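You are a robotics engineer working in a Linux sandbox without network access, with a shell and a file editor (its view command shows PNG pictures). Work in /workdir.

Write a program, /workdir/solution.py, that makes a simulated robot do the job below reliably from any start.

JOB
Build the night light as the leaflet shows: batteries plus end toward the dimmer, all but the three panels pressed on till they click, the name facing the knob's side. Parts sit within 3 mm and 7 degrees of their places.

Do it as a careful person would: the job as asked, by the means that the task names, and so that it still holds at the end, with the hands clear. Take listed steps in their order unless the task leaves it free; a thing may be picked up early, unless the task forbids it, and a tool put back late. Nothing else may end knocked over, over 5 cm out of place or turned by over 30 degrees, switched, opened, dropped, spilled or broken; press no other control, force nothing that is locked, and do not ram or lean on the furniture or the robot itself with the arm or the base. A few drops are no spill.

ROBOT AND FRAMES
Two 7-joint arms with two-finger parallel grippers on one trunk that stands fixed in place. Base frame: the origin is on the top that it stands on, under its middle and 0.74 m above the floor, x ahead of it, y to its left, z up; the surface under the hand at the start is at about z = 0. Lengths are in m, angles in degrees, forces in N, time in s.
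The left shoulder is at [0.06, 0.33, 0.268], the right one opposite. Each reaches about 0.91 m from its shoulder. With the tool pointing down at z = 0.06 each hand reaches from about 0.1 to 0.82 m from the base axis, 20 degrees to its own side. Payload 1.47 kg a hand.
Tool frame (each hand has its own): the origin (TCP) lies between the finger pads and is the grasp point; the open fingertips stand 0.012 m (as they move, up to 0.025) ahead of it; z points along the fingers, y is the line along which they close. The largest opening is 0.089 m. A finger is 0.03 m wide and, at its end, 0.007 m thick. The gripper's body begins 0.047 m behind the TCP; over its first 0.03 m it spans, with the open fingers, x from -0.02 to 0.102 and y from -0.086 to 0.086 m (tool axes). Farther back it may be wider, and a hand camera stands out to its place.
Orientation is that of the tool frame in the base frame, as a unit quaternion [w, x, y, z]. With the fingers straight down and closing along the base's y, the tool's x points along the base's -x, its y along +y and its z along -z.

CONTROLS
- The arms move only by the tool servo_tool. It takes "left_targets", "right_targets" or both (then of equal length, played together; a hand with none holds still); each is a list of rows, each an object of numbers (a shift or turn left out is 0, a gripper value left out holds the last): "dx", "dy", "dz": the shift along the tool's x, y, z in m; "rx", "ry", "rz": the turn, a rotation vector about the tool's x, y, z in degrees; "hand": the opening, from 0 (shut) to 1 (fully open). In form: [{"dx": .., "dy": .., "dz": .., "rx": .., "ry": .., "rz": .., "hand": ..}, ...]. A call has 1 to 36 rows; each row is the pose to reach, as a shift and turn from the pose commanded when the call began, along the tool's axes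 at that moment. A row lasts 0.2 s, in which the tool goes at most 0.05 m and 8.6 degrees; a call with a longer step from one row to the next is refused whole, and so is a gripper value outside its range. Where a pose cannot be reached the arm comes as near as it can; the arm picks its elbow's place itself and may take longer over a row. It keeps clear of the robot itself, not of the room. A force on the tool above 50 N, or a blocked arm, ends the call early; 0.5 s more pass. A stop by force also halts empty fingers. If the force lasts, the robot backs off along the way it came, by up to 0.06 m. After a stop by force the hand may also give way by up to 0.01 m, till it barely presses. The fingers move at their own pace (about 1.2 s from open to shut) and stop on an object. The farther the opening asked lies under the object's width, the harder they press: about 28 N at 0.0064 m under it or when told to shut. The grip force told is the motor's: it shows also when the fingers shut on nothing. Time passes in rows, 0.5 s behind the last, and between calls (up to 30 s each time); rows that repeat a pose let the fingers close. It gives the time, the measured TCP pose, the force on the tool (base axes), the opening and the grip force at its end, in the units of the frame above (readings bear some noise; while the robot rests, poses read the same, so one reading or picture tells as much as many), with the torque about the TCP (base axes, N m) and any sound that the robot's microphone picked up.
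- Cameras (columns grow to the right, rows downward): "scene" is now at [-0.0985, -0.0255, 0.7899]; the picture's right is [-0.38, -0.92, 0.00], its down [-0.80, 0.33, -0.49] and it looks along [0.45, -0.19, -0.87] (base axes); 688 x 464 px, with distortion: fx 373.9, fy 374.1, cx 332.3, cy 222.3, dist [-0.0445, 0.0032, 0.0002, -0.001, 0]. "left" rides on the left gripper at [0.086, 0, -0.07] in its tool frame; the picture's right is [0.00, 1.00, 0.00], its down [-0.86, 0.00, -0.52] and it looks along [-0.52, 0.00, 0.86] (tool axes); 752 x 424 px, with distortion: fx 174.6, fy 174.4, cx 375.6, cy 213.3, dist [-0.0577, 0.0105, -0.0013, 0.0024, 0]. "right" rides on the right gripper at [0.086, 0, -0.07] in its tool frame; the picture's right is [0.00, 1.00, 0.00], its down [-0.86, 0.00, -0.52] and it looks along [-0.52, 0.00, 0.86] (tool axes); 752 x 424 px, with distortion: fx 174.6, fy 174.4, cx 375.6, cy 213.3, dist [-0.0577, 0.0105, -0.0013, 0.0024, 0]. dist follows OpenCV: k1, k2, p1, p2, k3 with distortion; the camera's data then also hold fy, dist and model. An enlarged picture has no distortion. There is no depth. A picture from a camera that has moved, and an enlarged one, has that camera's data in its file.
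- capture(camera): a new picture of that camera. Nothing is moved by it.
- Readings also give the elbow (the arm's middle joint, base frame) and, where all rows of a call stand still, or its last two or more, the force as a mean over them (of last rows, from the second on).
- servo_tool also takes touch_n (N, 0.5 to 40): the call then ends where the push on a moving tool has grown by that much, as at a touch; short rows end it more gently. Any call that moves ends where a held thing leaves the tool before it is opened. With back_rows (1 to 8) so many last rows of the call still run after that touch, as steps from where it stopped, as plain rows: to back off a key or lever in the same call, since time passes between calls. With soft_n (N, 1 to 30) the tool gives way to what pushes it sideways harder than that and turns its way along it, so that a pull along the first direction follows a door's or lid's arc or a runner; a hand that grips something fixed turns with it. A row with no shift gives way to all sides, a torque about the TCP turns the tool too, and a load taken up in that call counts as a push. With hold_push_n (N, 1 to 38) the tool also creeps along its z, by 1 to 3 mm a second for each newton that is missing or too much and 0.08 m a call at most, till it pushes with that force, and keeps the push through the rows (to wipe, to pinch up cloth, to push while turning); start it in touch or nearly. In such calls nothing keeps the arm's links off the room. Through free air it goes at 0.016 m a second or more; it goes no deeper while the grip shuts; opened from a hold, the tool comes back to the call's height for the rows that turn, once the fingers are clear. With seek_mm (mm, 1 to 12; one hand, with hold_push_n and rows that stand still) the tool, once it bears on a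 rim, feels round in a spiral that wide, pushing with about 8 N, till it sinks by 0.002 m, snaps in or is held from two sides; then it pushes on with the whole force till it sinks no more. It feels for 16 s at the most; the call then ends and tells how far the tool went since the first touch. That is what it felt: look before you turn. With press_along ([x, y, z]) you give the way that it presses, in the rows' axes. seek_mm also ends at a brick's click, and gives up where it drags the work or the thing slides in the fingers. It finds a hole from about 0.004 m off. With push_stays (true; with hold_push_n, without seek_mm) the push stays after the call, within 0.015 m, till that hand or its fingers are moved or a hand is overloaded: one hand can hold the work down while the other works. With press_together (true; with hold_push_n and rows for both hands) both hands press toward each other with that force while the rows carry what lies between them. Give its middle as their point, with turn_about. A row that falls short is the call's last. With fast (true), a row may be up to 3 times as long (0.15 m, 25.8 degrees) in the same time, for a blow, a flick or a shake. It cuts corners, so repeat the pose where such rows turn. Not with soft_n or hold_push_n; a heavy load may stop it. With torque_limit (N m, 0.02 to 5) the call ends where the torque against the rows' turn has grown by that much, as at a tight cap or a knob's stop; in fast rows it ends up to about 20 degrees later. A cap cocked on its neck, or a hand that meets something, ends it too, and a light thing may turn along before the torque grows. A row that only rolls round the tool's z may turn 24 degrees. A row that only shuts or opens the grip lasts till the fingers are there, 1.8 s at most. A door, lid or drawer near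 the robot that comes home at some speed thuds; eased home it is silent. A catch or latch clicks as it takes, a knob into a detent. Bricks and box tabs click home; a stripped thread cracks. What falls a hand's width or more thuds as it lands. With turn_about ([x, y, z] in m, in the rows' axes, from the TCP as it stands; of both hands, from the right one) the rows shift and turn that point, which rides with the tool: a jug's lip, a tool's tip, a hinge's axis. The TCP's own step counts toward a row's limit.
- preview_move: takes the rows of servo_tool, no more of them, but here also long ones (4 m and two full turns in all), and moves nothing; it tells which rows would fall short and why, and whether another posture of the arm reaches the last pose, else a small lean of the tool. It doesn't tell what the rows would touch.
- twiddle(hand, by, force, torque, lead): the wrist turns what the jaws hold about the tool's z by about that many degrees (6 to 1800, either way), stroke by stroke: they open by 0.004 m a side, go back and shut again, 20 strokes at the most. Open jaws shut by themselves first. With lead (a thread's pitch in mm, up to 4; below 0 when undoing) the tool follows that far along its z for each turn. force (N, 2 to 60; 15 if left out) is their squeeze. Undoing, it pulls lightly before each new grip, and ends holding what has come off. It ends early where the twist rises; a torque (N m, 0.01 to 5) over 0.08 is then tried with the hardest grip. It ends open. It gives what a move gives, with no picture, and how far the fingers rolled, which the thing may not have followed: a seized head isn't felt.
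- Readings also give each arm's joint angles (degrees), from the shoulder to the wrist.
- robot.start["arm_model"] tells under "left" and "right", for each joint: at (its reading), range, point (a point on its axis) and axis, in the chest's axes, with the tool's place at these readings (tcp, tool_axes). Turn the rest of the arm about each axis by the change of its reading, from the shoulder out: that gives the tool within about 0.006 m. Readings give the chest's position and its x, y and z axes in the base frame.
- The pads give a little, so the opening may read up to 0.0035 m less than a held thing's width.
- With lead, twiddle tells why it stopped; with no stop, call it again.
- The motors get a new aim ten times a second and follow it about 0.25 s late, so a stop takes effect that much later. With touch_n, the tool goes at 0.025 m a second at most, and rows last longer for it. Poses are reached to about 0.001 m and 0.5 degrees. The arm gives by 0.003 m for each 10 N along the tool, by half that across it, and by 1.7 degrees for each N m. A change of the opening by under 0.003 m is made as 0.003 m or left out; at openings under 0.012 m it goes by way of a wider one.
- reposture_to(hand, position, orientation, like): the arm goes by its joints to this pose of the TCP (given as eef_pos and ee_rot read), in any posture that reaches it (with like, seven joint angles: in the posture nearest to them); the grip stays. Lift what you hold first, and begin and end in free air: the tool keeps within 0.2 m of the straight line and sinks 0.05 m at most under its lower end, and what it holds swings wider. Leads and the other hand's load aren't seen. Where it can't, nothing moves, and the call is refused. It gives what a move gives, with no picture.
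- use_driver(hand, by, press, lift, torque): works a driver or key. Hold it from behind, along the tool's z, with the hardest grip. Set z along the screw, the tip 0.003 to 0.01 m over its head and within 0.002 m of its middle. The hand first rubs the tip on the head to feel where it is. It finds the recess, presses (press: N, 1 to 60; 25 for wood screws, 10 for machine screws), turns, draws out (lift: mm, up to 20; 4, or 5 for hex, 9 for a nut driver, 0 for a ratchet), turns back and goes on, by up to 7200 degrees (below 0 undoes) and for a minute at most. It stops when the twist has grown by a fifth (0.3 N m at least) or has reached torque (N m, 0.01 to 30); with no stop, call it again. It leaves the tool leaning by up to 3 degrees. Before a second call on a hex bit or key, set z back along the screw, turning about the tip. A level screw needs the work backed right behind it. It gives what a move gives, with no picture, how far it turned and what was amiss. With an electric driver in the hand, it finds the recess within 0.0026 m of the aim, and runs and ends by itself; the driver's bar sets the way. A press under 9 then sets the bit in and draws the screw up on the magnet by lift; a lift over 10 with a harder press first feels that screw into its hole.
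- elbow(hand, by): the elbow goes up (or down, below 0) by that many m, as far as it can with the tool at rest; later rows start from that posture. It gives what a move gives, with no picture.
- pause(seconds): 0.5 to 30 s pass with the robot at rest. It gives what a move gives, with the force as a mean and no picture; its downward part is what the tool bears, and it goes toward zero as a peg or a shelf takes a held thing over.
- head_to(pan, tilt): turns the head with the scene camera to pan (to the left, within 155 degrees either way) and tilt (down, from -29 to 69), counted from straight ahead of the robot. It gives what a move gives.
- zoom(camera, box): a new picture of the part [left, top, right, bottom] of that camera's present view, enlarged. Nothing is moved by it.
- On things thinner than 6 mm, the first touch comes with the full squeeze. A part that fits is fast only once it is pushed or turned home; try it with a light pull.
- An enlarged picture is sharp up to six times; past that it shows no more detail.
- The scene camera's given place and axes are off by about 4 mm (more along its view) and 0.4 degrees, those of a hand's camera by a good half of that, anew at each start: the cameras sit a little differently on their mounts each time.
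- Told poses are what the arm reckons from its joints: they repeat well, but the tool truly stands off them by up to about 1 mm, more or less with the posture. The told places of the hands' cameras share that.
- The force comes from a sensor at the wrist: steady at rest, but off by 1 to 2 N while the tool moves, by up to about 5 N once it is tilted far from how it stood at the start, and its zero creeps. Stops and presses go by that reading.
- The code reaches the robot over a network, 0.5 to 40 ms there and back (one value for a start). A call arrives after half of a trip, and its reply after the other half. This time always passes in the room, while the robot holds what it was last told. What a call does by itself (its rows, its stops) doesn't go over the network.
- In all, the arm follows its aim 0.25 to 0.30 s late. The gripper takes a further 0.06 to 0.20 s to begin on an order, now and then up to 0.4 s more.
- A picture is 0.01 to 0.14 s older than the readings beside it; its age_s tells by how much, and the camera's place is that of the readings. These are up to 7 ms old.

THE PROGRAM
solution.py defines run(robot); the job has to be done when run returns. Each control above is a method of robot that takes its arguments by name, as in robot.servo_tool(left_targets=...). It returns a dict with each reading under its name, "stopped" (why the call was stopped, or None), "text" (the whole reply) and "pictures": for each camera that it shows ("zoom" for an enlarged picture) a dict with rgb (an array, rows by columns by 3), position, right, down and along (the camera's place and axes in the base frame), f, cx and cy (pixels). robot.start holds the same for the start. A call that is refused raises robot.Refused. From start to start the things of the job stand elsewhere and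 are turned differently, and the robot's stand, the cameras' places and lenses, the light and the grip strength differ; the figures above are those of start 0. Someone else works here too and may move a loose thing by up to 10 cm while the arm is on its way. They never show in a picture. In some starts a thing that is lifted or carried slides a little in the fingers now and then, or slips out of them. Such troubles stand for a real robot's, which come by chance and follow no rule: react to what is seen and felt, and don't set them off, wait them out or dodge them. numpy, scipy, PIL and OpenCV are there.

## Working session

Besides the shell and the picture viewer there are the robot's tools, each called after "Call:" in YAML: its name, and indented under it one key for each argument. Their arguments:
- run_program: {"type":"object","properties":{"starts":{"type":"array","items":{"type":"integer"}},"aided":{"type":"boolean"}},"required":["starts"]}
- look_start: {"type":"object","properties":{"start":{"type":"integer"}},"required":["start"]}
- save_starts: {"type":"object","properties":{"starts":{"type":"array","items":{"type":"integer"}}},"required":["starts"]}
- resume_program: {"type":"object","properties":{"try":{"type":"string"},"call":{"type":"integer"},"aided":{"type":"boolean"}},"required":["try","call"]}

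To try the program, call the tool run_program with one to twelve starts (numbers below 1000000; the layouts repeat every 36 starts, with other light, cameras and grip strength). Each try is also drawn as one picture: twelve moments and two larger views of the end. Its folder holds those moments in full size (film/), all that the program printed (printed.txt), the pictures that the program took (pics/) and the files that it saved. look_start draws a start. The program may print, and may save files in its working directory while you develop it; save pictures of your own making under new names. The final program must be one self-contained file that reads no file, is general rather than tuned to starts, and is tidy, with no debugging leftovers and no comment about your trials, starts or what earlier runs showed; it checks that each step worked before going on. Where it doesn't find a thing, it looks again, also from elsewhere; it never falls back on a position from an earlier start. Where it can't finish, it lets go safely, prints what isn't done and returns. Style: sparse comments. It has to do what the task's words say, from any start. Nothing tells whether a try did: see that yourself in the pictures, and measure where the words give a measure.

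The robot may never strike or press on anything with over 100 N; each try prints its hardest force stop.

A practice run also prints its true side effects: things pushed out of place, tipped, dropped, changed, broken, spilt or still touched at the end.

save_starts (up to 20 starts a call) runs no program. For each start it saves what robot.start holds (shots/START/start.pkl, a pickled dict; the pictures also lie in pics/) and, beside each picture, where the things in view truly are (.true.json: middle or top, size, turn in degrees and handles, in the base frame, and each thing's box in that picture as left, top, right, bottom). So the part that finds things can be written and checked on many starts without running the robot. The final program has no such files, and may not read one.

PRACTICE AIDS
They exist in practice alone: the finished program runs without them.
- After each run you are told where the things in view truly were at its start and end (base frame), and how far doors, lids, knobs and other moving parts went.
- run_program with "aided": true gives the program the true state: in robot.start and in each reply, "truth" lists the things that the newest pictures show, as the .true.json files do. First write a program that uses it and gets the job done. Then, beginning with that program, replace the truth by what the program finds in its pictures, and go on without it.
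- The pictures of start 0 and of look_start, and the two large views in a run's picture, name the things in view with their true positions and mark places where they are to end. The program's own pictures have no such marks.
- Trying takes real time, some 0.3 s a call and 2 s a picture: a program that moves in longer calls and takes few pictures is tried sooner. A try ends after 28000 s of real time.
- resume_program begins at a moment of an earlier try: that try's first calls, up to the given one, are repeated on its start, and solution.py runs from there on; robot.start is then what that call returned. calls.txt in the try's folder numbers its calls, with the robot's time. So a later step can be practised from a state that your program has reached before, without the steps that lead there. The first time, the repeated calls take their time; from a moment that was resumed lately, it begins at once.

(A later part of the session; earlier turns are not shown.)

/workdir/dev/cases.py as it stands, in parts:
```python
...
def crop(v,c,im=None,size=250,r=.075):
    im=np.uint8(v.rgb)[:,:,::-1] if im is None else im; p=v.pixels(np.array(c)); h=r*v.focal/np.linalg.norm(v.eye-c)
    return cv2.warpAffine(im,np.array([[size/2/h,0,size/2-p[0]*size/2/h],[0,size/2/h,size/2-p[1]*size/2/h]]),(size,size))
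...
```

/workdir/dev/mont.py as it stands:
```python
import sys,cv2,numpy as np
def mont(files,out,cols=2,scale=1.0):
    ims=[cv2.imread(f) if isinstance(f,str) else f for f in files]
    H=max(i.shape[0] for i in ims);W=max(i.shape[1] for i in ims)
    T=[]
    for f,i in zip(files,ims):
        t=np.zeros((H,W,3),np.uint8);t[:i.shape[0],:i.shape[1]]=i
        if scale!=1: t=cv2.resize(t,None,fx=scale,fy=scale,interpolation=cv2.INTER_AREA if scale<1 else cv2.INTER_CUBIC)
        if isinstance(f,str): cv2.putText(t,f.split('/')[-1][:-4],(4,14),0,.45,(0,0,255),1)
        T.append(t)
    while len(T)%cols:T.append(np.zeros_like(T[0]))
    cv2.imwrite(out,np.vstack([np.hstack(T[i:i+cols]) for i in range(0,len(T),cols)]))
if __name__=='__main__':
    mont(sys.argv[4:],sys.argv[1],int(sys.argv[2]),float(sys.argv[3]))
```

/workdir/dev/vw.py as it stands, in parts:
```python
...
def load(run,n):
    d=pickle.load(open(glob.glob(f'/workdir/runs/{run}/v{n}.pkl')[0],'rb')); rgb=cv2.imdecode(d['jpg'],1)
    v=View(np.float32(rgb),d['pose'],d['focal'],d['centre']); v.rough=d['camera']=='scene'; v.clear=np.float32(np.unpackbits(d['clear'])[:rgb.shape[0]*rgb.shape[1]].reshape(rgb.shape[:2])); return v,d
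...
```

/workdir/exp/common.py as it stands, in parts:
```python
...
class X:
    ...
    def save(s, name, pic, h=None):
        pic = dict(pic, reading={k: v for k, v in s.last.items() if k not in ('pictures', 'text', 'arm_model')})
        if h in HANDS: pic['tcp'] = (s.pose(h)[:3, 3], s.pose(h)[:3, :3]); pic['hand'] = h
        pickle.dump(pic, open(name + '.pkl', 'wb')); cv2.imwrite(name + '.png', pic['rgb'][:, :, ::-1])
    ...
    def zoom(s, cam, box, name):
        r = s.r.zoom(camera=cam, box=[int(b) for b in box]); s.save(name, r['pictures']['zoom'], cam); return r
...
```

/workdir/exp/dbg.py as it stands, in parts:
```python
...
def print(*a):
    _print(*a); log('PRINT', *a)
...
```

```bash
cd /workdir && cat src/j_finder.py
```

```text
# ---------------------------------------------------------------- keeping track of the things

ALL_ROUND = range(0, 360, 5)
LOOSE = spread((8, 8, 8), (10, 10, 10))


def area_round(pose, reach):
    return pose[0, 3] - reach, pose[0, 3] + reach, pose[1, 3] - reach, pose[1, 3] + reach


def levelled(pose, z):
    return flat(*pose[:2, 3], z, yaw_of(pose))


def settled(name, pose):
    """The pose without a round part's spin, and put on the table, board or stand if it is nearly there."""
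    if name in CELLS:
        along, middle = pose[:3, 0], apply(pose, LYING[:3, 3])
        across = unit(np.cross(UP, along))
        pose = frame(middle, np.c_[along, across, np.cross(along, across)]) @ frame(-LYING[:3, 3])
    elif name == "knob" and lean_of(pose) > 20:
        across = unit(np.cross(UP, pose[:3, 2]))
        pose = frame(pose[:3, 3], np.c_[across, np.cross(pose[:3, 2], across), pose[:3, 2]])
    for rest in itertools.chain(STANDING[name], *RESTS[name]):
        height = middle_of(name, pose)[2] - middle_of(name, rest)[2]
        if pose[2, :3] @ rest[2, :3] > np.cos(np.radians(3)) and abs(height) < 2.5 * MM:
            return levelled(pose @ inv(rest), 0) @ rest
    return pose


def turned_round(name, pose):
    middle = np.mean([point for _, point, weight in MARKS[name] if weight > 0], 0)
    return pose @ flat(2 * middle[0], 0, 0, 180)


def colours_on(views, pose, points):
    return np.vstack([view.colours_at(apply(pose, np.array(points) * MM)) for view in views])


def shows_print(views, pose):
    """Whether the side of the name panel that these views see bears the name."""
    blue = colours_on(views, pose @ UPRIGHT, on_face(itertools.product(range(-26, 27), range(24, 56))))[:, 2]
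    return len(blue) < 300 or np.percentile(blue, 8) < 0.72 * np.percentile(blue, 75)


def plus_sign(views, pose):
    """How red the reddest spots are where a battery in this pose has its plus signs."""
    points = [(x, y, 7 + z) for x in np.arange(12, 23.1, 0.5) for y, z in circle(0, 0, 7, 25, 10, 160)]
    red, green, blue = colours_on(views, pose, points).T
    redness = np.minimum(red - green, red - 2 * green + blue) / (red + green + blue + 30)
    return np.percentile(redness, 93) if len(redness) > 100 else 0.05


def knob_guesses(views, area, rests):
    """Rough poses of the knob, from dark patches that are about as wide as it."""
    for rest in rests:
        band = apply(rest, 0.004 * UP)
        spots = [(abs(width - 0.022), spot) for kind in ("black", "jet")
                 for width, _, spot in blots(views, kind, area, band[2] + MM) if 0.012 < width < 0.045]
        spots = [spot for _, spot in sorted(spots, key=lambda option: option[0])]
        spots = [spot for i, spot in enumerate(spots) if all(gap_between(spot, known)[0] > 0.004 for known in spots[:i])]
        for spot, yaw in itertools.product(*((spots[:10], range(0, 360, 30)) if lean_of(rest) > 20 else (spots[:20], [0]))):
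            yield spot @ flat(0, 0, 0, yaw) @ frame(band * (-1, -1, 0)) @ rest


def guesses(views, name, area, rests, yaws):
    """Rough poses of a thing that lies in area in one of those ways."""
    if name == "knob":
        return list(knob_guesses(views, area, rests))
    found = [option for rest in rests for option in candidates(views, name, area, rest, yaws)]
    return [pose for merit, pose in sorted(found, key=lambda option: -option[0])[:4 * len(rests[:3])] if merit > 0.25]


def right_way(views, name, pose, others):
    """Of the poses in which a long part fills the same space, the one in which its slots, lights or holes show."""
    middle, (body, *details) = BULK[name][0][0], SOLIDS[name]
    turns = [("x", 90), ("x", -90)] if name == "strip" else [("y", 180), ("z", 180)]
    alike = [pose @ middle @ frame(rotation=turn(*spin)) @ inv(middle) for spin in [("x", 0), ("x", 180), *turns]]
    fits = [fit_pose(views, [body.moved(np.eye(4), edges=False), *details], guess, spread((3, 1, 1), (3, 0.5, 0.5)),
                     (6, 4, 2, 1.2), others) for guess in alike]
    log('   right way', [(f.count, f.total) for f in fits], level=2)
    merits = [fit.count - (0.55 if name == "cover" else 0.3) * fit.total for fit in fits]
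    return alike[np.argmax(merits)] if name == "cover" or max(merits) > 0 else None


class Finder:
    """Notes in the room where things are. Those in missing have to be looked for; those in upset may lie any way."""
    GOOD = 0.68

    def __init__(self, eyes):
        self.eyes, self.body, self.room = eyes, eyes.body, eyes.room
        self.missing, self.upset, self.mistakes = set(), set(), []

    def lose(self, name):
        self.missing.add(name)
        if name not in self.room.built:
            self.upset.add(name)

    def doubt(self, name, pose, reach=0.013):
        """How often the thing was looked for there in vain."""
        return sum(thing == name and gap_between(pose, place)[0] < reach for thing, place in self.mistakes)

    def hide(self, views, names):
        for view, name in itertools.product(views, names):
            view.hide_solids(SOLIDS[name], self.room.poses[name])

    def riders(self, name):
        return self.room.riders(name) if name == self.room.anchor else []

    def around(self, pose, without):
        """The solids and poses of the other things nearby, held or not."""
        poses = dict(self.room.poses)
        poses.update({load[0]: self.body.tool[hand] @ load[1] for hand, load in self.room.load.items() if load})
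        return [(SOLIDS[name], at) for name, at in poses.items()
                if name not in without and np.linalg.norm(at[:3, 3] - pose[:3, 3]) < 0.3]

    def fit(self, views, name, guess, freedom, reaches):
        solids = PLAIN[name] if name in PLAIN and (name in self.upset or guess[2, 2] < 0.8) else SOLIDS[name]
        solids = solids + [solid.moved(inv(SEATS[name]) @ SEATS[rider], edges=rider == "strip" and rider in self.room.done)
                           for rider in self.riders(name) for solid in SOLIDS[rider]]
        others = self.around(guess, [name, *self.riders(name)])
        fit = fit_pose(views, solids, guess, freedom, reaches, others)
        if len(views) == 1 or views[0].rough or fit.score < 0.25:
            return fit
        # Views from several places disagree a little, so each is judged by itself.
        fits = [fit_pose([view], solids, fit.pose, spread((0.4, 0.4, 0.4), (0.2, 0.2, 0.2)), (2.5, 1), others) for view in views]
        return Fit(fit.pose, sum(one.count for one in fits), sum(one.total for one in fits))

    def recognise(self, views, name, starts):
        """The pose near one of starts in which the thing best fits these views, or None."""
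        rough, options = views[0].rough, []
        taken = [pose for rest, pose in self.room.poses.items() if rest != name and SOLIDS[rest] is SOLIDS[name]]
        least = self.GOOD - (0.15 if rough else 0.06) * (name in self.upset)
        # A thing's size tells how far off it is, which makes up for a camera that sits too high or too low.
        height = 4 * (BULK[name][0][1][0] > 0.04) if rough else 1.2 * (name != "knob")
        level = spread((6, 6, height + 0.05), (0.1, 0.1, 8))
        for start in starts:
            firm = name in self.room.built or stands(name, start)
            fit = self.fit(views, name, start, level if firm else LOOSE, (8, 5, 3, 1.5, 1))
            firm &= rough or len(views) == 1 or abs(fit.pose[2, 3] - start[2, 3]) < 4 * MM
            if name in self.room.built and not firm:
                continue
            pose = levelled(fit.pose, start[2, 3]) if firm else settled(name, fit.pose)
            if name in CELLS and plus_sign(views, pose) < plus_sign(views, turned_round(name, pose)):
                continue
            sunk = lowest(SOLIDS[name], pose) < (-0.015 if rough else -0.006)
            sunk |= name in CELLS and pose[2, 3] < MM and self.room.lies_over(pose, "board")
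            doubt = rough * self.doubt(name, pose)
            if (fit.score > least and fit.count >= 12 and not sunk and doubt < 2
                    and all(gap_between(pose, place)[0] > 0.013 for place in taken)):
                options.append((fit.score * fit.count ** 0.1 + 0.05 * firm - 0.4 * doubt, pose))
        log('   recognise', name, len(starts), sorted({f'{o[0]:.2f}/z{o[1][2, 3] * 1e3:.0f}/t{lean_of(o[1]):.0f}' for o in options})[::-1][:5], level=2)
        return self.facing(views, name, best_of(options)[1]) if options else None

    def facing(self, views, name, pose):
        """The pose put the right way round. A panel has its front toward -y; only the name tells its sides apart."""
        if name in PLAIN and name in self.upset:
            pose = right_way(views, name, pose, self.around(pose, [name]))
            return None if pose is None else settled(name, pose)
        if name not in PANELS:
            return pose
        sights = [unit(apply(inv(pose), view.eye) - 0.04 * UP)[1] for view in views]
        sight = max(sights, key=abs)
        known = name in self.room.poses and name not in self.upset
        agreement = self.room.poses[name][:3, 1] @ pose[:3, 1] if known else 0.0
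        if abs(agreement) > 0.8 and (name != "name" or abs(sight) < 0.45):
            right = agreement > 0
        else:
            squarest = [view for view, side in zip(views, sights) if side == sight]
            right = (sight < 0) == (name != "name" or shows_print(squarest, pose))
        return pose if right else pose @ flat(0, 0, 0, 180)

    def find(self, views, name, area, yaws=ALL_ROUND, also=()):
        rests = STANDING[name]
        if name in self.room.built and name in self.room.poses:
            rests, yaws = [frame(SEATS[name][2, 3] * UP)], yaw_of(self.room.poses[name]) + np.arange(-40, 41, 4)
        elif name in self.upset:
            rests, yaws, also = rests + FALLEN[name], ALL_ROUND, [*also, self.room.seat(name)]
        starts = [start for start in guesses(views, name, area, rests, yaws) if lowest(SOLIDS[name], start) < 0.009
                  or any(self.room.lies_over(start, thing) for thing in ("base", "stand", "board"))]
        if name in PLAIN and name not in self.room.built:
            # A long part also fits fairly well some way along its length, the strip by a whole number of lights.
            starts += [start @ flat(14 * n * MM, 0) for start in starts[:1] for n in range(-5, 6) if n]
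        if name in CELLS or name == "base" and name not in self.room.poses or name == "cover" and name not in self.room.built:
            starts += [turned_round(name, start) for start in starts]
        return self.recognise(views, name, [*starts, *also])

    def glimpse(self, views, name):
        """The place where a large part's colour shows most, the nearer to where it was the better, or None."""
        last, options = self.room.poses.get(name, flat(0.3, 0)), []
        for view in views:
            view.likeness[colour_of(name)] *= cv2.erode(view.clear, np.ones((13, 13)))
        for width, size, spot in blots(views, colour_of(name), WORK_AREA, 0.01):
            size *= 0.4 ** self.doubt(name, spot, 0.07)
            if size > 0.007 and width < 3 * BULK[name][0][1].max() and not self.room.is_cornered(spot):
                options.append((size / (1 + (gap_between(last, spot)[0] / 0.3) ** 2), spot))
        return best_of(options)[1] if options else None

    def take_stock(self, views):
        """Notes those of the missing things that these views show."""
        self.hide(views, ["leaflet"])
        for name in [name for name in THINGS if name in self.missing]:
            if name == "knob" and name not in self.upset or name in PLAIN and name in self.upset:
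                self.hide(views, set(self.room.poses) - self.missing)
            if name in PANELS and "stand" not in self.room.poses:
                self.upset.add(name)
            if name in self.upset and name not in ROUND:
                pose = self.glimpse(views, name)
            elif name in PANELS:
                stand = self.room.poses["stand"]
                pose = self.find(views, name, area_round(stand, 0.14), [yaw_of(stand)])
            else:
                pose = self.find(views, name, WORK_AREA)
            if pose is not None:
                self.room.note(name, pose)
                self.missing.remove(name)
                report('stock', self, name)
            elif name in PANELS:
                self.upset.add(name)

    def make_out(self, views, name):
        """Notes how an upset part lies, from views of it from several sides."""
        last = self.room.poses[name]
        self.hide(views, ["leaflet"])
        if name in ROUND:
            pose = self.find(views, name, area_round(last, 0.14), also=[last])
        else:
            starts = tumbled(views, name, middle_of(name, last), self.room.random)
            level = [levelled(frame(middle_of(name, start), start[:3, :3]), 0) @ flat(0, aside * MM)
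                     for start in starts if name == "strip" and abs(start[2, 0]) < 0.15 for aside in (0, -9, 9)]
            pose = self.recognise(views, name, starts + level[:15])
        if pose is None:
            self.miss(name)
        self.room.poses[name], anchor = pose, self.room.anchor
        if anchor not in self.missing and not self.room.is_covered() and gap_between(pose, self.room.poses[anchor])[0] < 0.13:
            beside = self.recognise(views, anchor, [self.room.poses[anchor]])
            self.room.note(anchor, self.room.poses[anchor] if beside is None else beside)
        if np.linalg.norm((middle_of(name, pose) - middle_of(name, last))[:2]) < 0.07:
            self.upset.remove(name)
        report('made', self, name)

    def miss(self, name):
        self.mistakes.append((name, self.room.poses[name]))
        self.lose(name)
        raise Trouble(f"the {name} is not where it seemed to be")

    def spot(self, hand, name):
        """Finds the thing under the hand, and returns the view. If it has moved far, notes where to and raises."""
        last = self.room.poses[name]
        if name not in self.room.built and not stands(name, last):
            view = self.eyes.zoom_on(hand, corners_of(name, last, 0.012))
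            fit = self.fit([view], name, last, LOOSE / 4, (5, 3, 1.5, 1))
            if fit.score < 0.5 and fit.total > 12:
                self.upset.add(name)
                raise Trouble(f"the {name} lies differently")
            return view
        for reach, yaws in ((0.025, yaw_of(last) + np.arange(-8, 9, 4)), (0.13, ALL_ROUND)):
            view = self.eyes.zoom_on(hand, corners_of(name, last, np.array([reach, reach, 0.005])))
            pose = self.find([view], name, area_round(last, reach), yaws, [last])
            if pose is not None:
                if name in ("strip", "knob"):
                    pose = min(twins(name, pose), key=lambda twin: gap_between(twin, last)[1])
                self.room.note(name, pose)
                report('spot', self, name)
                shift, spin = gap_between(last, pose)
                if shift > 0.025 or spin > 10 + 10 * (name == "knob"):
                    self.mistakes.append((name, last))
                    raise Trouble(f"the {name} lies differently")
                return view
        return self.miss(name)

    def measure(self, views, name, freedom, reaches=(4, 2.5, 1.5, 0.8)):
        fit = self.fit(views, name, self.room.poses[name], freedom, reaches)
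        log('   measure', name, round(fit.score, 2), fit.count, untwist(inv(self.room.poses[name]) @ fit.pose) * [1e3, 1e3, 1e3, 57.3, 57.3, 57.3])
        if fit.score < self.GOOD - 0.08 or fit.count < 12:
            if name not in self.room.built and not stands(name, self.room.poses[name]):
                self.upset.add(name)
            raise Trouble(f"the {name} is not seen well from near")
        return fit.pose

    def measure_anchor(self, view, mm, degrees):
        """The base's shadow would mislead about its height, so that is taken as known."""
        anchor = self.room.anchor
        pose = self.measure([view], anchor, spread((mm, mm, 0.15 if anchor == "base" else 0.7), (0.2, 0.2, degrees)))
        self.room.note(anchor, levelled(pose, SEATS[anchor][2, 3]))

    def measure_lying(self, views, name):
        """Notes where a loose thing lies from two views, which also tell if it lies at another height."""
        upright = stands(name, self.room.poses[name])
        if name != "knob" or not upright:
            freedom = spread((4, 4, 4), (0.3, 0.3, 3)) if upright else LOOSE / 2
            self.room.note(name, settled(name, self.measure(views, name, freedom, (6, 4, 2, 1))))
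        if stands(name, self.room.poses[name]):
            height, spin = (0.1, 0.01) if name == "knob" else (1.5, 3)
            pose = self.measure(views, name, spread((3, 3, height), (0.3, 0.3, spin)), (4, 2, 1))
            self.room.note(name, levelled(pose, self.room.poses[name][2, 3]))

    def measure_load(self, hand, view=None):
        """Finds how the part lies between the fingers, and whether it has slid."""
        (name, load), tool = self.room.load[hand], self.body.tool[hand]
        view = view or self.eyes.zoom_on(hand, corners_of(name, tool @ load, 0.01))
        pivot = tool if name in GAUGED else tool @ load @ BULK[name][0][0]
        solids = [solid.moved(inv(pivot) @ tool @ load, solid.kind != KIND["hole"]) for solid in SOLIDS[name]]
        others = self.around(tool, [name])
        # Too little shows of a panel or the knob to tell how they have slid; that is felt instead.
        along = 0.05 if name in GAUGED else 1.2
        fit = fit_pose([view], solids, pivot, spread((along, 0.25, 0.15), (0.4, along, 0.4)), (3, 1.5, 0.8), others)
        if name not in GAUGED:
            slides = [fit_pose([view], solids, raised(pivot, -drop * MM), spread((0.4, 0.25, 3), (0.3, tilt, 0.3)),
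                               (4, 2.5, 1.5, 0.8), others) for drop, tilt in ((0, 1.5), (4, 1.5), (7, 3), (11, 3))]
            slid = max(slides, key=lambda slid: slid.count * slid.score)
            # One picture hardly tells a slide from a shift, but parts slide straight down.
            sunk = pivot[2, 3] - slid.pose[2, 3] > (2.9 if name == "cover" else 1.4) * MM
            if sunk and slid.score > max(fit.score - 0.08, 0.6):
                fit = slid
        if name in PLAIN and fit.score < 0.85:
            # A long part may also have swung round between the pads.
            swings = [fit_pose([view], solids, tool @ frame(rotation=turn("y", degrees)) @ inv(tool) @ pivot,
                               spread((3, 0.25, 3), (0.3, 4, 0.3)), (6, 4, 2.5, 1.5, 0.8), others)
                      for degrees in range(-21, 22, 7) if degrees]
            swung = max(swings, key=lambda swung: swung.count * swung.score)
            log('   swung', f'{fit.score:.2f}/{fit.count} {swung.score:.2f}/{swung.count} {untwist(inv(pivot) @ swung.pose) * [1e3, 1e3, 1e3, 57.3, 57.3, 57.3]}')
            if swung.count * swung.score > 1.4 * fit.count * fit.score and swung.score > 0.7:
                fit = swung
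        log('   load', name, f'{fit.score:.2f}/{fit.count} {untwist(inv(pivot) @ fit.pose) * [1e3, 1e3, 1e3, 57.3, 57.3, 57.3]}')
        if fit.score > 0.5 and fit.count >= 8:
            self.room.load[hand] = name, inv(tool) @ fit.pose @ inv(pivot) @ tool @ load
        report('load', self, name, hand)

    def confirm(self, hand, names):
        """Sees that those parts are in their seats."""
        self.spot(hand, self.room.anchor)
        for name in [name for name in names if name != self.room.anchor]:
            guess = raised(self.room.seat(name), 0.0 if name in PANELS else 0.6 * HANDLING[name].rests * MM)
            view = self.eyes.zoom_on(hand, corners_of(name, guess, 0.008))
            fit = self.fit([view], name, guess, spread((2, 2, 1.5), (2, 2, 2)), (4, 2.5, 1.5, 0.8))
            shift, spin = gap_between(guess, self.facing([view], name, fit.pose) if name == "name" else fit.pose)
            log('   confirm', name, round(fit.score, 2), fit.count, round(shift * 1e3, 1), round(spin, 1))
            hidden = name in self.room.done and fit.total < 40
            if not hidden and (fit.score < 0.5 or shift > (3 if name in PANELS else 5) * MM or spin > 6):
                self.take_back(name)
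                raise Trouble(f"the {name} is not in its seat")

    def take_back(self, name):
        for parts in (self.room.built, self.room.done):
            parts[:] = [part for part in parts if part != name]
        self.upset.add(name)
```

```bash
cd /workdir/dev && cat lay.py | head -30; cat env.py; cat > t_foot.py <<'EOF'
import json,glob,numpy as np
rows=[]
for s in range(36):
    T={}
    for f in glob.glob(f'/workdir/shots/{s}/pics/*.true.json'):
        d=json.load(open(f))
        for t in (d if isinstance(d,list) else d.get('things',d.get('truth',[]))): T[t['name']]=t
    b=T.get('night light base')
    if not b: print(s,'no base'); continue
    c=np.array(b['centre'][:2]); a=np.radians(b['yaw']); R=np.array([[np.cos(a),-np.sin(a)],[np.sin(a),np.cos(a)]])
    def dist(p):
        o=np.abs((np.array(p)-c)@R)-(0.098,0.029); return np.linalg.norm(np.maximum(o,0))
    rows.append((min(dist((0.06,.33)),dist((0.06,-.33))),dist((-0.015,0)),s,c,b['yaw']))
for r in sorted(rows,key=lambda r:r[0])[:8]: print(np.round(r[0]*1e3),np.round(r[1]*1e3),*r[2:])
print()
for r in sorted(rows,key=lambda r:r[1])[:5]: print(np.round(r[0]*1e3),np.round(r[1]*1e3),*r[2:])
EOF
python3 t_foot.py
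```

```text
import json,glob,pickle,numpy as np
def truth(s):
    d={}
    for c in ('scene','left','right'):
        for t in json.load(open(f'/workdir/shots/{s}/pics/000_{c}.true.json'))['things']:
            d[(t['name'],tuple(t['centre']))]=t
    return list(d.values())
if __name__=='__main__':
  for s in range(36):
    try: T=truth(s)
    except Exception as e: continue
    st=pickle.load(open(f'/workdir/shots/{s}/start.pkl','rb'))
    print('== start',s,st['left_eef_pos'],st['right_eef_pos'],st['head pan, tilt'])
    for t in sorted(T,key=lambda t:t['name']):
        if s<4 or t['name'] in('night light base',): print('   ',t['name'],t['centre'],t['size'],t['yaw'],t['tilt'],{k:v for k,v in t.items() if k not in('name','centre','size','yaw','tilt','box','foot_top_z')})
import sys,glob,pickle,time,json; sys.path.insert(0,'/workdir/dev')
for _f in sorted(glob.glob('/workdir/src/*.py')): exec(compile(open(_f).read(),_f,'exec'))
from lay import truth
from mont import mont
np.set_printoptions(precision=2,suppress=True,linewidth=170)
NAMES={'night light base':'base','wooden cover':'cover','white light strip':'strip','dimmer knob':'knob','pink star panel':'star','yellow moon panel':'moon','blue name panel':'name','panel stand':'stand','battery board':'board','leaflet':'leaflet'}
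def true_poses(T):
    P={}; cells=list(CELLS)
    for t in T:
        n=cells.pop(0) if t['name']=='battery' else NAMES.get(t['name'])
        if n: P[n]=flat(*t['centre'][:2],0.006 if n in CELLS else 0.005 if n in PANELS else 0,t['yaw'])
    return P
def start_of(s): return pickle.load(open(f'/workdir/shots/{s}/start.pkl','rb'))
def room_of(s):
    st=start_of(s); R=Room({h:Arm(st['arm_model'][h],np.array(st['chest position'])) for h in HANDS}); R.poses=true_poses(truth(s)); R.poses['table']=pickle.load(open('/workdir/dev/tables.pkl','rb'))[s]
    for h in HANDS: R.posture[h]=np.radians(st[h+'_joint angles']); R.opening[h]=.089
    return R
70.0 130.0 12 [ 0.124 -0.172] -88.0
98.0 265.0 10 [ 0.204 -0.263] -102.0
145.0 267.0 2 [ 0.235 -0.246] 89.0
159.0 344.0 1 [ 0.308 -0.261] -162.0
159.0 238.0 23 [ 0.255 -0.207] 160.0
164.0 168.0 0 [ 0.192 -0.173] -60.0
164.0 231.0 21 [ 0.263 -0.172] -178.0
167.0 230.0 7 [ 0.229 -0.222] -69.0

70.0 130.0 12 [ 0.124 -0.172] -88.0
197.0 144.0 16 [ 0.201 -0.081] 20.0
164.0 168.0 0 [ 0.192 -0.173] -60.0
241.0 175.0 9 [ 0.253 -0.063] 12.0
221.0 181.0 25 [0.251 0.092] -6.0
```

```bash
cd /workdir && ls runs/043_start408/film runs/043_start408/pics | tail -20; python3 -c "
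from PIL import Image
import glob
f=sorted(glob.glob('runs/043_start408/film/*.png'))[-1]
im=Image.open(f); print(f,im.size)
w,h=im.size
im.crop((int(w*.48),int(h*.45),int(w*.80),int(h*.80))).resize((880,650),Image.LANCZOS).save('/tmp/c408.png')"
```

```text
595_zoom.json
595_zoom.png
602_zoom.json
602_zoom.png
606_zoom.json
606_zoom.png
614_zoom.json
614_zoom.png
627_zoom.json
627_zoom.png
630_zoom.json
630_zoom.png
663_zoom.json
663_zoom.png
664_zoom.json
664_zoom.png
665_zoom.json
665_zoom.png
666_zoom.json
666_zoom.png
runs/043_start408/film/11_775s.png (640, 400)
```

```bash
cd /workdir && cat > solution.py <<'EOF'
import numpy as np
from PIL import Image
def run(robot):
    print(robot.start.get("text"))
    r = robot.capture(camera="scene")
    print([ (t["name"], t["centre"], t["yaw"], t["box"]) for t in r["truth"] if "cover" in t["name"] or "base" in t["name"]])
    t = [t for t in r["truth"] if "cover" in t["name"]][0]
    l, top, rr, b = t["box"]
    z = robot.zoom(camera="scene", box=[rr - 50, top - 10, rr + 70, top + 70])
    Image.fromarray(z["pictures"]["zoom"]["rgb"]).save("foot.png")
EOF
tail -3 runs/043_start408/calls.txt
```

```text
618 773.3 s reposture_to
619 774.1 s reposture_to
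620 774.9 s reposture_to
```

Call:
resume_program:
  try: "043_start408"
  call: 620
  aided: true

```text
start 408: the program crashed; ended at 775 s after 1 calls; force stops 0; side effects: nl cover is still touched; picture: runs/045_start408/film.png
truly, at the start (base frame, m): night light base middle [0.124, -0.172, 0.026], turned -88.0 degrees; yellow moon panel middle [0.311, -0.351, 0.046], turned -109.0 degrees; blue name panel middle [0.28, -0.441, 0.06], turned -109.0 degrees; pink star panel middle [0.336, -0.281, 0.046], turned -109.0 degrees; battery middle [0.226, 0.019, 0.013], turned -91.0 degrees; battery middle [0.276, 0.018, 0.013], turned -91.0 degrees; white light strip middle [0.431, 0.153, 0.007], turned 72.0 degrees; wooden cover middle [0.303, -0.143, 0.018], turned -169.0 degrees; dimmer knob middle [0.148, 0.145, 0.009], turned 163.0 degrees; panel stand middle [0.305, -0.37, 0.009], turned -109.0 degrees; leaflet middle [0.591, -0.218, 0.133], turned -90.0 degrees; battery board middle [0.25, 0.018, 0.005], turned -91.0 degrees
truly, at the end (base frame, m): night light base middle [0.124, -0.171, 0.026], turned -88.0 degrees; yellow moon panel middle [0.135, -0.107, 0.073], turned -89.0 degrees; blue name panel middle [0.137, -0.171, 0.087], turned -89.0 degrees; pink star panel middle [0.138, -0.235, 0.073], turned -89.0 degrees; battery middle [0.113, -0.173, 0.024], turned -88.0 degrees; battery middle [0.111, -0.111, 0.024], turned -88.0 degrees; white light strip middle [0.137, -0.171, 0.024], turned -88.0 degrees; wooden cover middle [0.124, -0.171, 0.026], turned -89.0 degrees; dimmer knob middle [0.115, -0.239, 0.053], turned -96.0 degrees
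time: 774.9
left_eef_pos: [0.0597, 0.0769, 0.6277]
left_ee_rot: [0.0, -0.706, 0.708, 0.002]
left_ft_force: [0.0, -0.2, -0.4]
left_moment: [0.02, -0.02, -0.01]
left_opening: 0.0
left_grip_force: 22.2
left_joint angles: [86.4, -7.9, 2.6, 48.9, 0.7, 139.1, -0.6]
left_elbow: [0.0579, 0.318, 0.565]
right_eef_pos: [0.205, -0.1219, 0.6279]
right_ee_rot: [0.0, 0.887, 0.462, 0.001]
right_ft_force: [-0.2, -0.2, -0.4]
right_moment: [0.01, -0.03, 0.03]
right_opening: 0.014
right_grip_force: 0.0
right_joint angles: [51.4, -8.1, 2.8, 49.1, 0.5, 138.9, -0.5]
right_elbow: [0.0649, -0.3201, 0.5649]
chest position: [-0.0002, 0.0001, 0.268]
chest axes: [[1.0, 0.0, 0.0], [0.0, 1.0, 0.0], [0.0, 0.0, 1.0]]
head pan, tilt: [0.1, 66.1]
Traceback (most recent call last):
  File "solution.py", line 6, in run
    print([ (t["name"], t["centre"], t["yaw"], t["box"]) for t in r["truth"] if "cover" in t["name"] or "base" in t["name"]])
                                               ~^^^^^^^
KeyError: 'box'
```

```bash
cd /workdir && cat > solution.py <<'EOF'
import numpy as np
from PIL import Image
def run(robot):
    z = robot.zoom(camera="scene", box=[400, 230, 520, 310])
    Image.fromarray(z["pictures"]["zoom"]["rgb"]).save("foot.png")
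    z = robot.zoom(camera="right", box=[300, 120, 440, 200])
    Image.fromarray(z["pictures"]["zoom"]["rgb"]).save("foot2.png")
EOF
```

```text
(no output)
```

Call:
resume_program:
  try: "043_start408"
  call: 620
  aided: true

```text
start 408: the program ran to its end; ended at 775 s after 2 calls; force stops 0; side effects: nl cover is still touched; picture: runs/046_start408/film.png
truly, at the start (base frame, m): night light base middle [0.124, -0.172, 0.026], turned -88.0 degrees; yellow moon panel middle [0.311, -0.351, 0.046], turned -109.0 degrees; blue name panel middle [0.28, -0.441, 0.06], turned -109.0 degrees; pink star panel middle [0.336, -0.281, 0.046], turned -109.0 degrees; battery middle [0.226, 0.019, 0.013], turned -91.0 degrees; battery middle [0.276, 0.018, 0.013], turned -91.0 degrees; white light strip middle [0.431, 0.153, 0.007], turned 72.0 degrees; wooden cover middle [0.303, -0.143, 0.018], turned -169.0 degrees; dimmer knob middle [0.148, 0.145, 0.009], turned 163.0 degrees; panel stand middle [0.305, -0.37, 0.009], turned -109.0 degrees; leaflet middle [0.591, -0.218, 0.133], turned -90.0 degrees; battery board middle [0.25, 0.018, 0.005], turned -91.0 degrees
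truly, at the end (base frame, m): night light base middle [0.124, -0.171, 0.026], turned -88.0 degrees; yellow moon panel middle [0.135, -0.107, 0.073], turned -89.0 degrees; blue name panel middle [0.137, -0.171, 0.087], turned -89.0 degrees; pink star panel middle [0.138, -0.235, 0.073], turned -89.0 degrees; wooden cover middle [0.124, -0.171, 0.026], turned -89.0 degrees; dimmer knob middle [0.115, -0.239, 0.053], turned -96.0 degrees
```

```bash
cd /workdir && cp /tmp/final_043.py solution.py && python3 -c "
from PIL import Image
a=Image.open('runs/046_start408/foot.png');b=Image.open('runs/046_start408/foot2.png')
m=Image.new('RGB',(a.width+b.width,max(a.height,b.height)));m.paste(a,(0,0));m.paste(b,(a.width,0));m.save('/tmp/foot.png')"
```

```text
(no output)
```

View /tmp/foot.png

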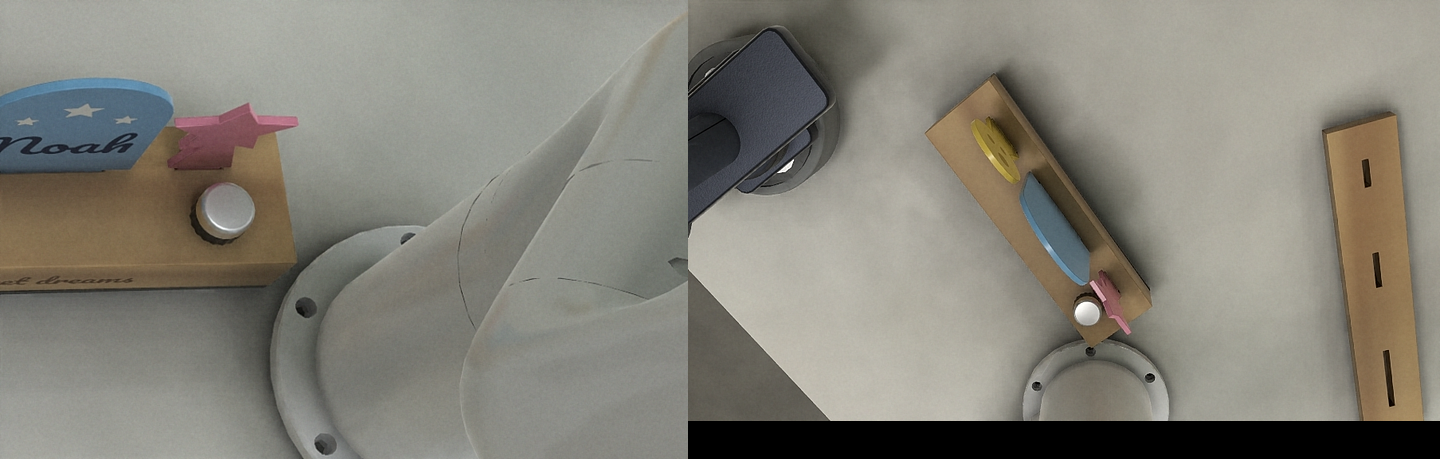

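```bash
cd /workdir && cat dev/sub.py; cat dev/build.py; cat exp/quiet.py; cat dev/brief.py; sed -n '/^def tip_lead/,/^# By link/p' src/c_arms.py; sed -n '/^class Eyes/,$p' src/h_eyes.py
```

```text
import glob
def _p(p): return '/workdir/'+p if '/' in p else glob.glob(f'/workdir/src/{p}*.py')[0]
def sub(p,a,b):
    p=_p(p); s=open(p).read(); assert s.count(a)==1,(p,a,s.count(a)); open(p,'w').write(s.replace(a,b))
def between(p,a,b,new):
    p=_p(p); s=open(p).read(); i=s.index(a); j=s.index(b,i+1) if b else len(s); open(p,'w').write(s[:i]+new+s[j:])
import sys,glob
files=sorted(glob.glob('/workdir/src/*.py'))+sys.argv[1:]
open('/workdir/solution.py','w').write(''.join(open(f).read() for f in files))
_print = lambda *a, _p=_print, **k: _p(*a, **k) if k or not str(a[0]).startswith('Trouble') else None
import sys,re,glob
for R in sorted(glob.glob(f'/workdir/runs/{sys.argv[1]}*')):
    out=[]; 
    for l in open(R+'/log.txt'):
        m=re.match(r'\[(\d+)/(\d+)\] +(.*)',l)
        if not m: continue
        c,p,t=m.groups(); t=t.replace(' battery','').replace('the ','')
        if t.startswith('plan'):
            w=t.replace('[',' ').replace(']',' ').split(); out.append(f"|{w[1]}:{w[2][0]}{float(w[3]):.0f}"+(f"t{w[-1]}" if w[-1]!='0' else ''))
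        elif t.startswith('rests'): out.append(t.split()[2])
        elif t.startswith('DROP'): out.append(f"\n  DROP@{p} z{t.replace('[',' ').replace(']',' ').split()[4]}")
        elif t.startswith('PRINT'): out.append(f"<{p}:"+re.sub(r'Trouble: |stopped( in row \d+)? \(\w+ hand\): |; commanded.*|\.$','',t[6:])[:48]+'>') if 'Trouble: left tool' not in t else 0
        elif t.startswith('HEARD') and 'snap' not in t and 'click' not in t: out.append(t[6:])
        elif t.startswith(('posture','REFUSED')): out.append(t[:8])
        elif t.startswith(('shove','drag')): out.append(t[:40])
    print('==',R.split('/')[-1],' '.join(out))
def tip_lead(opening):
    """How far the fingertips stand ahead of the TCP."""
    return np.sqrt(0.055 ** 2 - (opening / 2 - 0.009) ** 2) - 0.0299


def chain(first, last=None, count=1):
    return np.linspace(first, first if last is None else last, count) * MM


def hand_balls(opening):
    """Balls (x, y, z, radius) in the tool frame that cover the hand behind its fingers."""
    half, back = opening / 2 / MM, (tip_lead(opening) - tip_lead(0.018)) / MM
    balls = [chain((86, 0, -72, 22)), chain((68, 0, -92, 12), (42, 0, -125, 12), 3),
             chain((-45, 0, -105, 27)), chain((0, 0, -105, 40), (0, 0, -145, 46), 2)]
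    for side in (-1, 1):
        balls += [chain((0, side * 27, -72, 28), (0, side * 24, -110, 34), 2),
                  chain((0, side * (half + 10), back - 26, 16), (0, side * (half + 27), back - 50, 16), 2),
                  chain((0, side * (half / 2 + 42), back / 2 - 80, 16))]
    return np.vstack(balls)


def finger_balls(opening):
    half, tip = opening / 2 / MM, tip_lead(opening) / MM
    pads = [(x, 3.5, z, 4 + z / 10) for x in (-10, 0, 10) for z in (4, 14, 26)] + [(0, 8, 17, 7), (0, 8, 28, 7)]
    return np.array([(x, side * (half + y), tip - z, radius) for x, y, z, radius in pads for side in (-1, 1)]) * MM


# By link, in mm from the shoulder of the upright left arm; the right arm is its mirror image.
class Eyes:
    """Takes pictures as views, with the robot itself masked out."""

    def __init__(self, body):
        self.body, self.room = body, body.room
        self.lens = body.robot.start["pictures"]
        self.head = camera_pose(self.lens["scene"])
        self.mount = {hand: inv(body.tool[hand]) @ camera_pose(self.lens[hand]) for hand in HANDS}
        self.calibrated = set()

    def pose(self, camera):
        return self.body.tool[camera] @ self.mount[camera] if camera in HANDS else self.head

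    def sight(self, hand, tool, points):
        """The share of those points that the hand's camera would see past the hand and its load."""
        camera, load = tool @ self.mount[hand], self.room.load[hand]
        groups = [(hand_solids(self.room.opening[hand]), tool), *([(SOLIDS[load[0]][:1], tool @ load[1])] if load else [])]
        local = apply(inv(camera), points)
        framed = np.all(np.abs(local[:, :2]) < local[:, 2:] * (1.7, 1.1), 1)
        return np.mean(framed & np.isinf(first_hit(camera[:3, 3], unit(points - camera[:3, 3]), groups)[1]))

    def view(self, camera, picture, fingers=False):
        rgb, focal, centre = picture["rgb"], picture["f"], (picture["cx"], picture["cy"])
        if "dist" in picture:
            lens = np.array([[focal, 0, centre[0]], [0, focal, centre[1]], [0, 0, 1]])
            rgb = cv2.undistort(rgb, lens, np.asarray(picture["dist"], float))
        view = View(rgb.astype(np.float32), self.pose(camera), focal, centre)
        view.rough = camera not in HANDS
        view.clear *= cv2.erode(np.uint8(cv2.blur(rgb.max(2), (3, 3)) > 0), np.ones((7, 7)))
        balls = [MAST_BALLS[:-2]]
        for hand in HANDS:
            standing = self.room.standing(hand, load=False)
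            balls.append(standing[:np.sum(self.room.arms[hand].ball_link < 5)] if hand == camera else standing)
        if not fingers:
            view.hide_balls(np.vstack(balls))
        if camera in HANDS and not fingers:
            view.hide_solids(hand_solids(self.room.opening[camera]), self.body.tool[camera])
        return view

    def zoom_on(self, camera, points, fingers=False):
        lens = self.lens[camera]
        local = apply(inv(self.pose(camera)), points)
        xy = np.clip(local[:, :2] / np.maximum(local[:, 2:], 1e-3), -2, 2)
        squares, (k1, k2) = dots(xy, xy)[:, None], lens["dist"][:2]
        pixels = xy * (1 + k1 * squares + k2 * squares ** 2) * lens["f"] + (lens["cx"], lens["cy"])
        size = np.array(lens["rgb"].shape[1::-1])
        low, high = np.clip([pixels.min(0), pixels.max(0)], 0, size)
        half = np.maximum((high - low) / 2, size / 12)
        middle = np.clip((low + high) / 2, half, size - half)
        box = np.round([*(middle - half), *(middle + half)]).astype(int).tolist()
        return self.view(camera, self.body.picture("zoom", camera=camera, box=box)["zoom"], fingers)

    def overview(self):
        """The work area through the scene camera, in six enlarged parts."""
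        self.body.call("head_to", pan=0, tilt=66)
        self.head = camera_pose(self.body.picture("capture", camera="scene")["scene"])
        xs, ys = np.linspace(*WORK_AREA[:2], 3), np.linspace(*WORK_AREA[2:], 4)
        return [self.zoom_on("scene", list(itertools.product(xs[i:i + 2], ys[j:j + 2], (0.0, 0.06))))
                for i in range(2) for j in range(3)]

    def calibrate(self, hand):
        """Finds how the hand's camera sits from how it sees the open fingers."""
        opening, tool = self.room.opening[hand], self.body.tool[hand]
        solids = finger_solids(opening)
        reach = opening / 2 + 0.022
        view = self.zoom_on(hand, apply(tool, list(itertools.product((-0.022, 0.022), (-reach, reach), (-0.02, 0.02)))), True)
        fit = fit_pose([view], solids, tool, spread((3, 3, 3), (0.25, 0.25, 0.25)), (6, 4, 2, 1, 0.6))
        if fit.score > 0.6:
            self.mount[hand] = inv(fit.pose) @ view.pose
            self.calibrated.add(hand)
```

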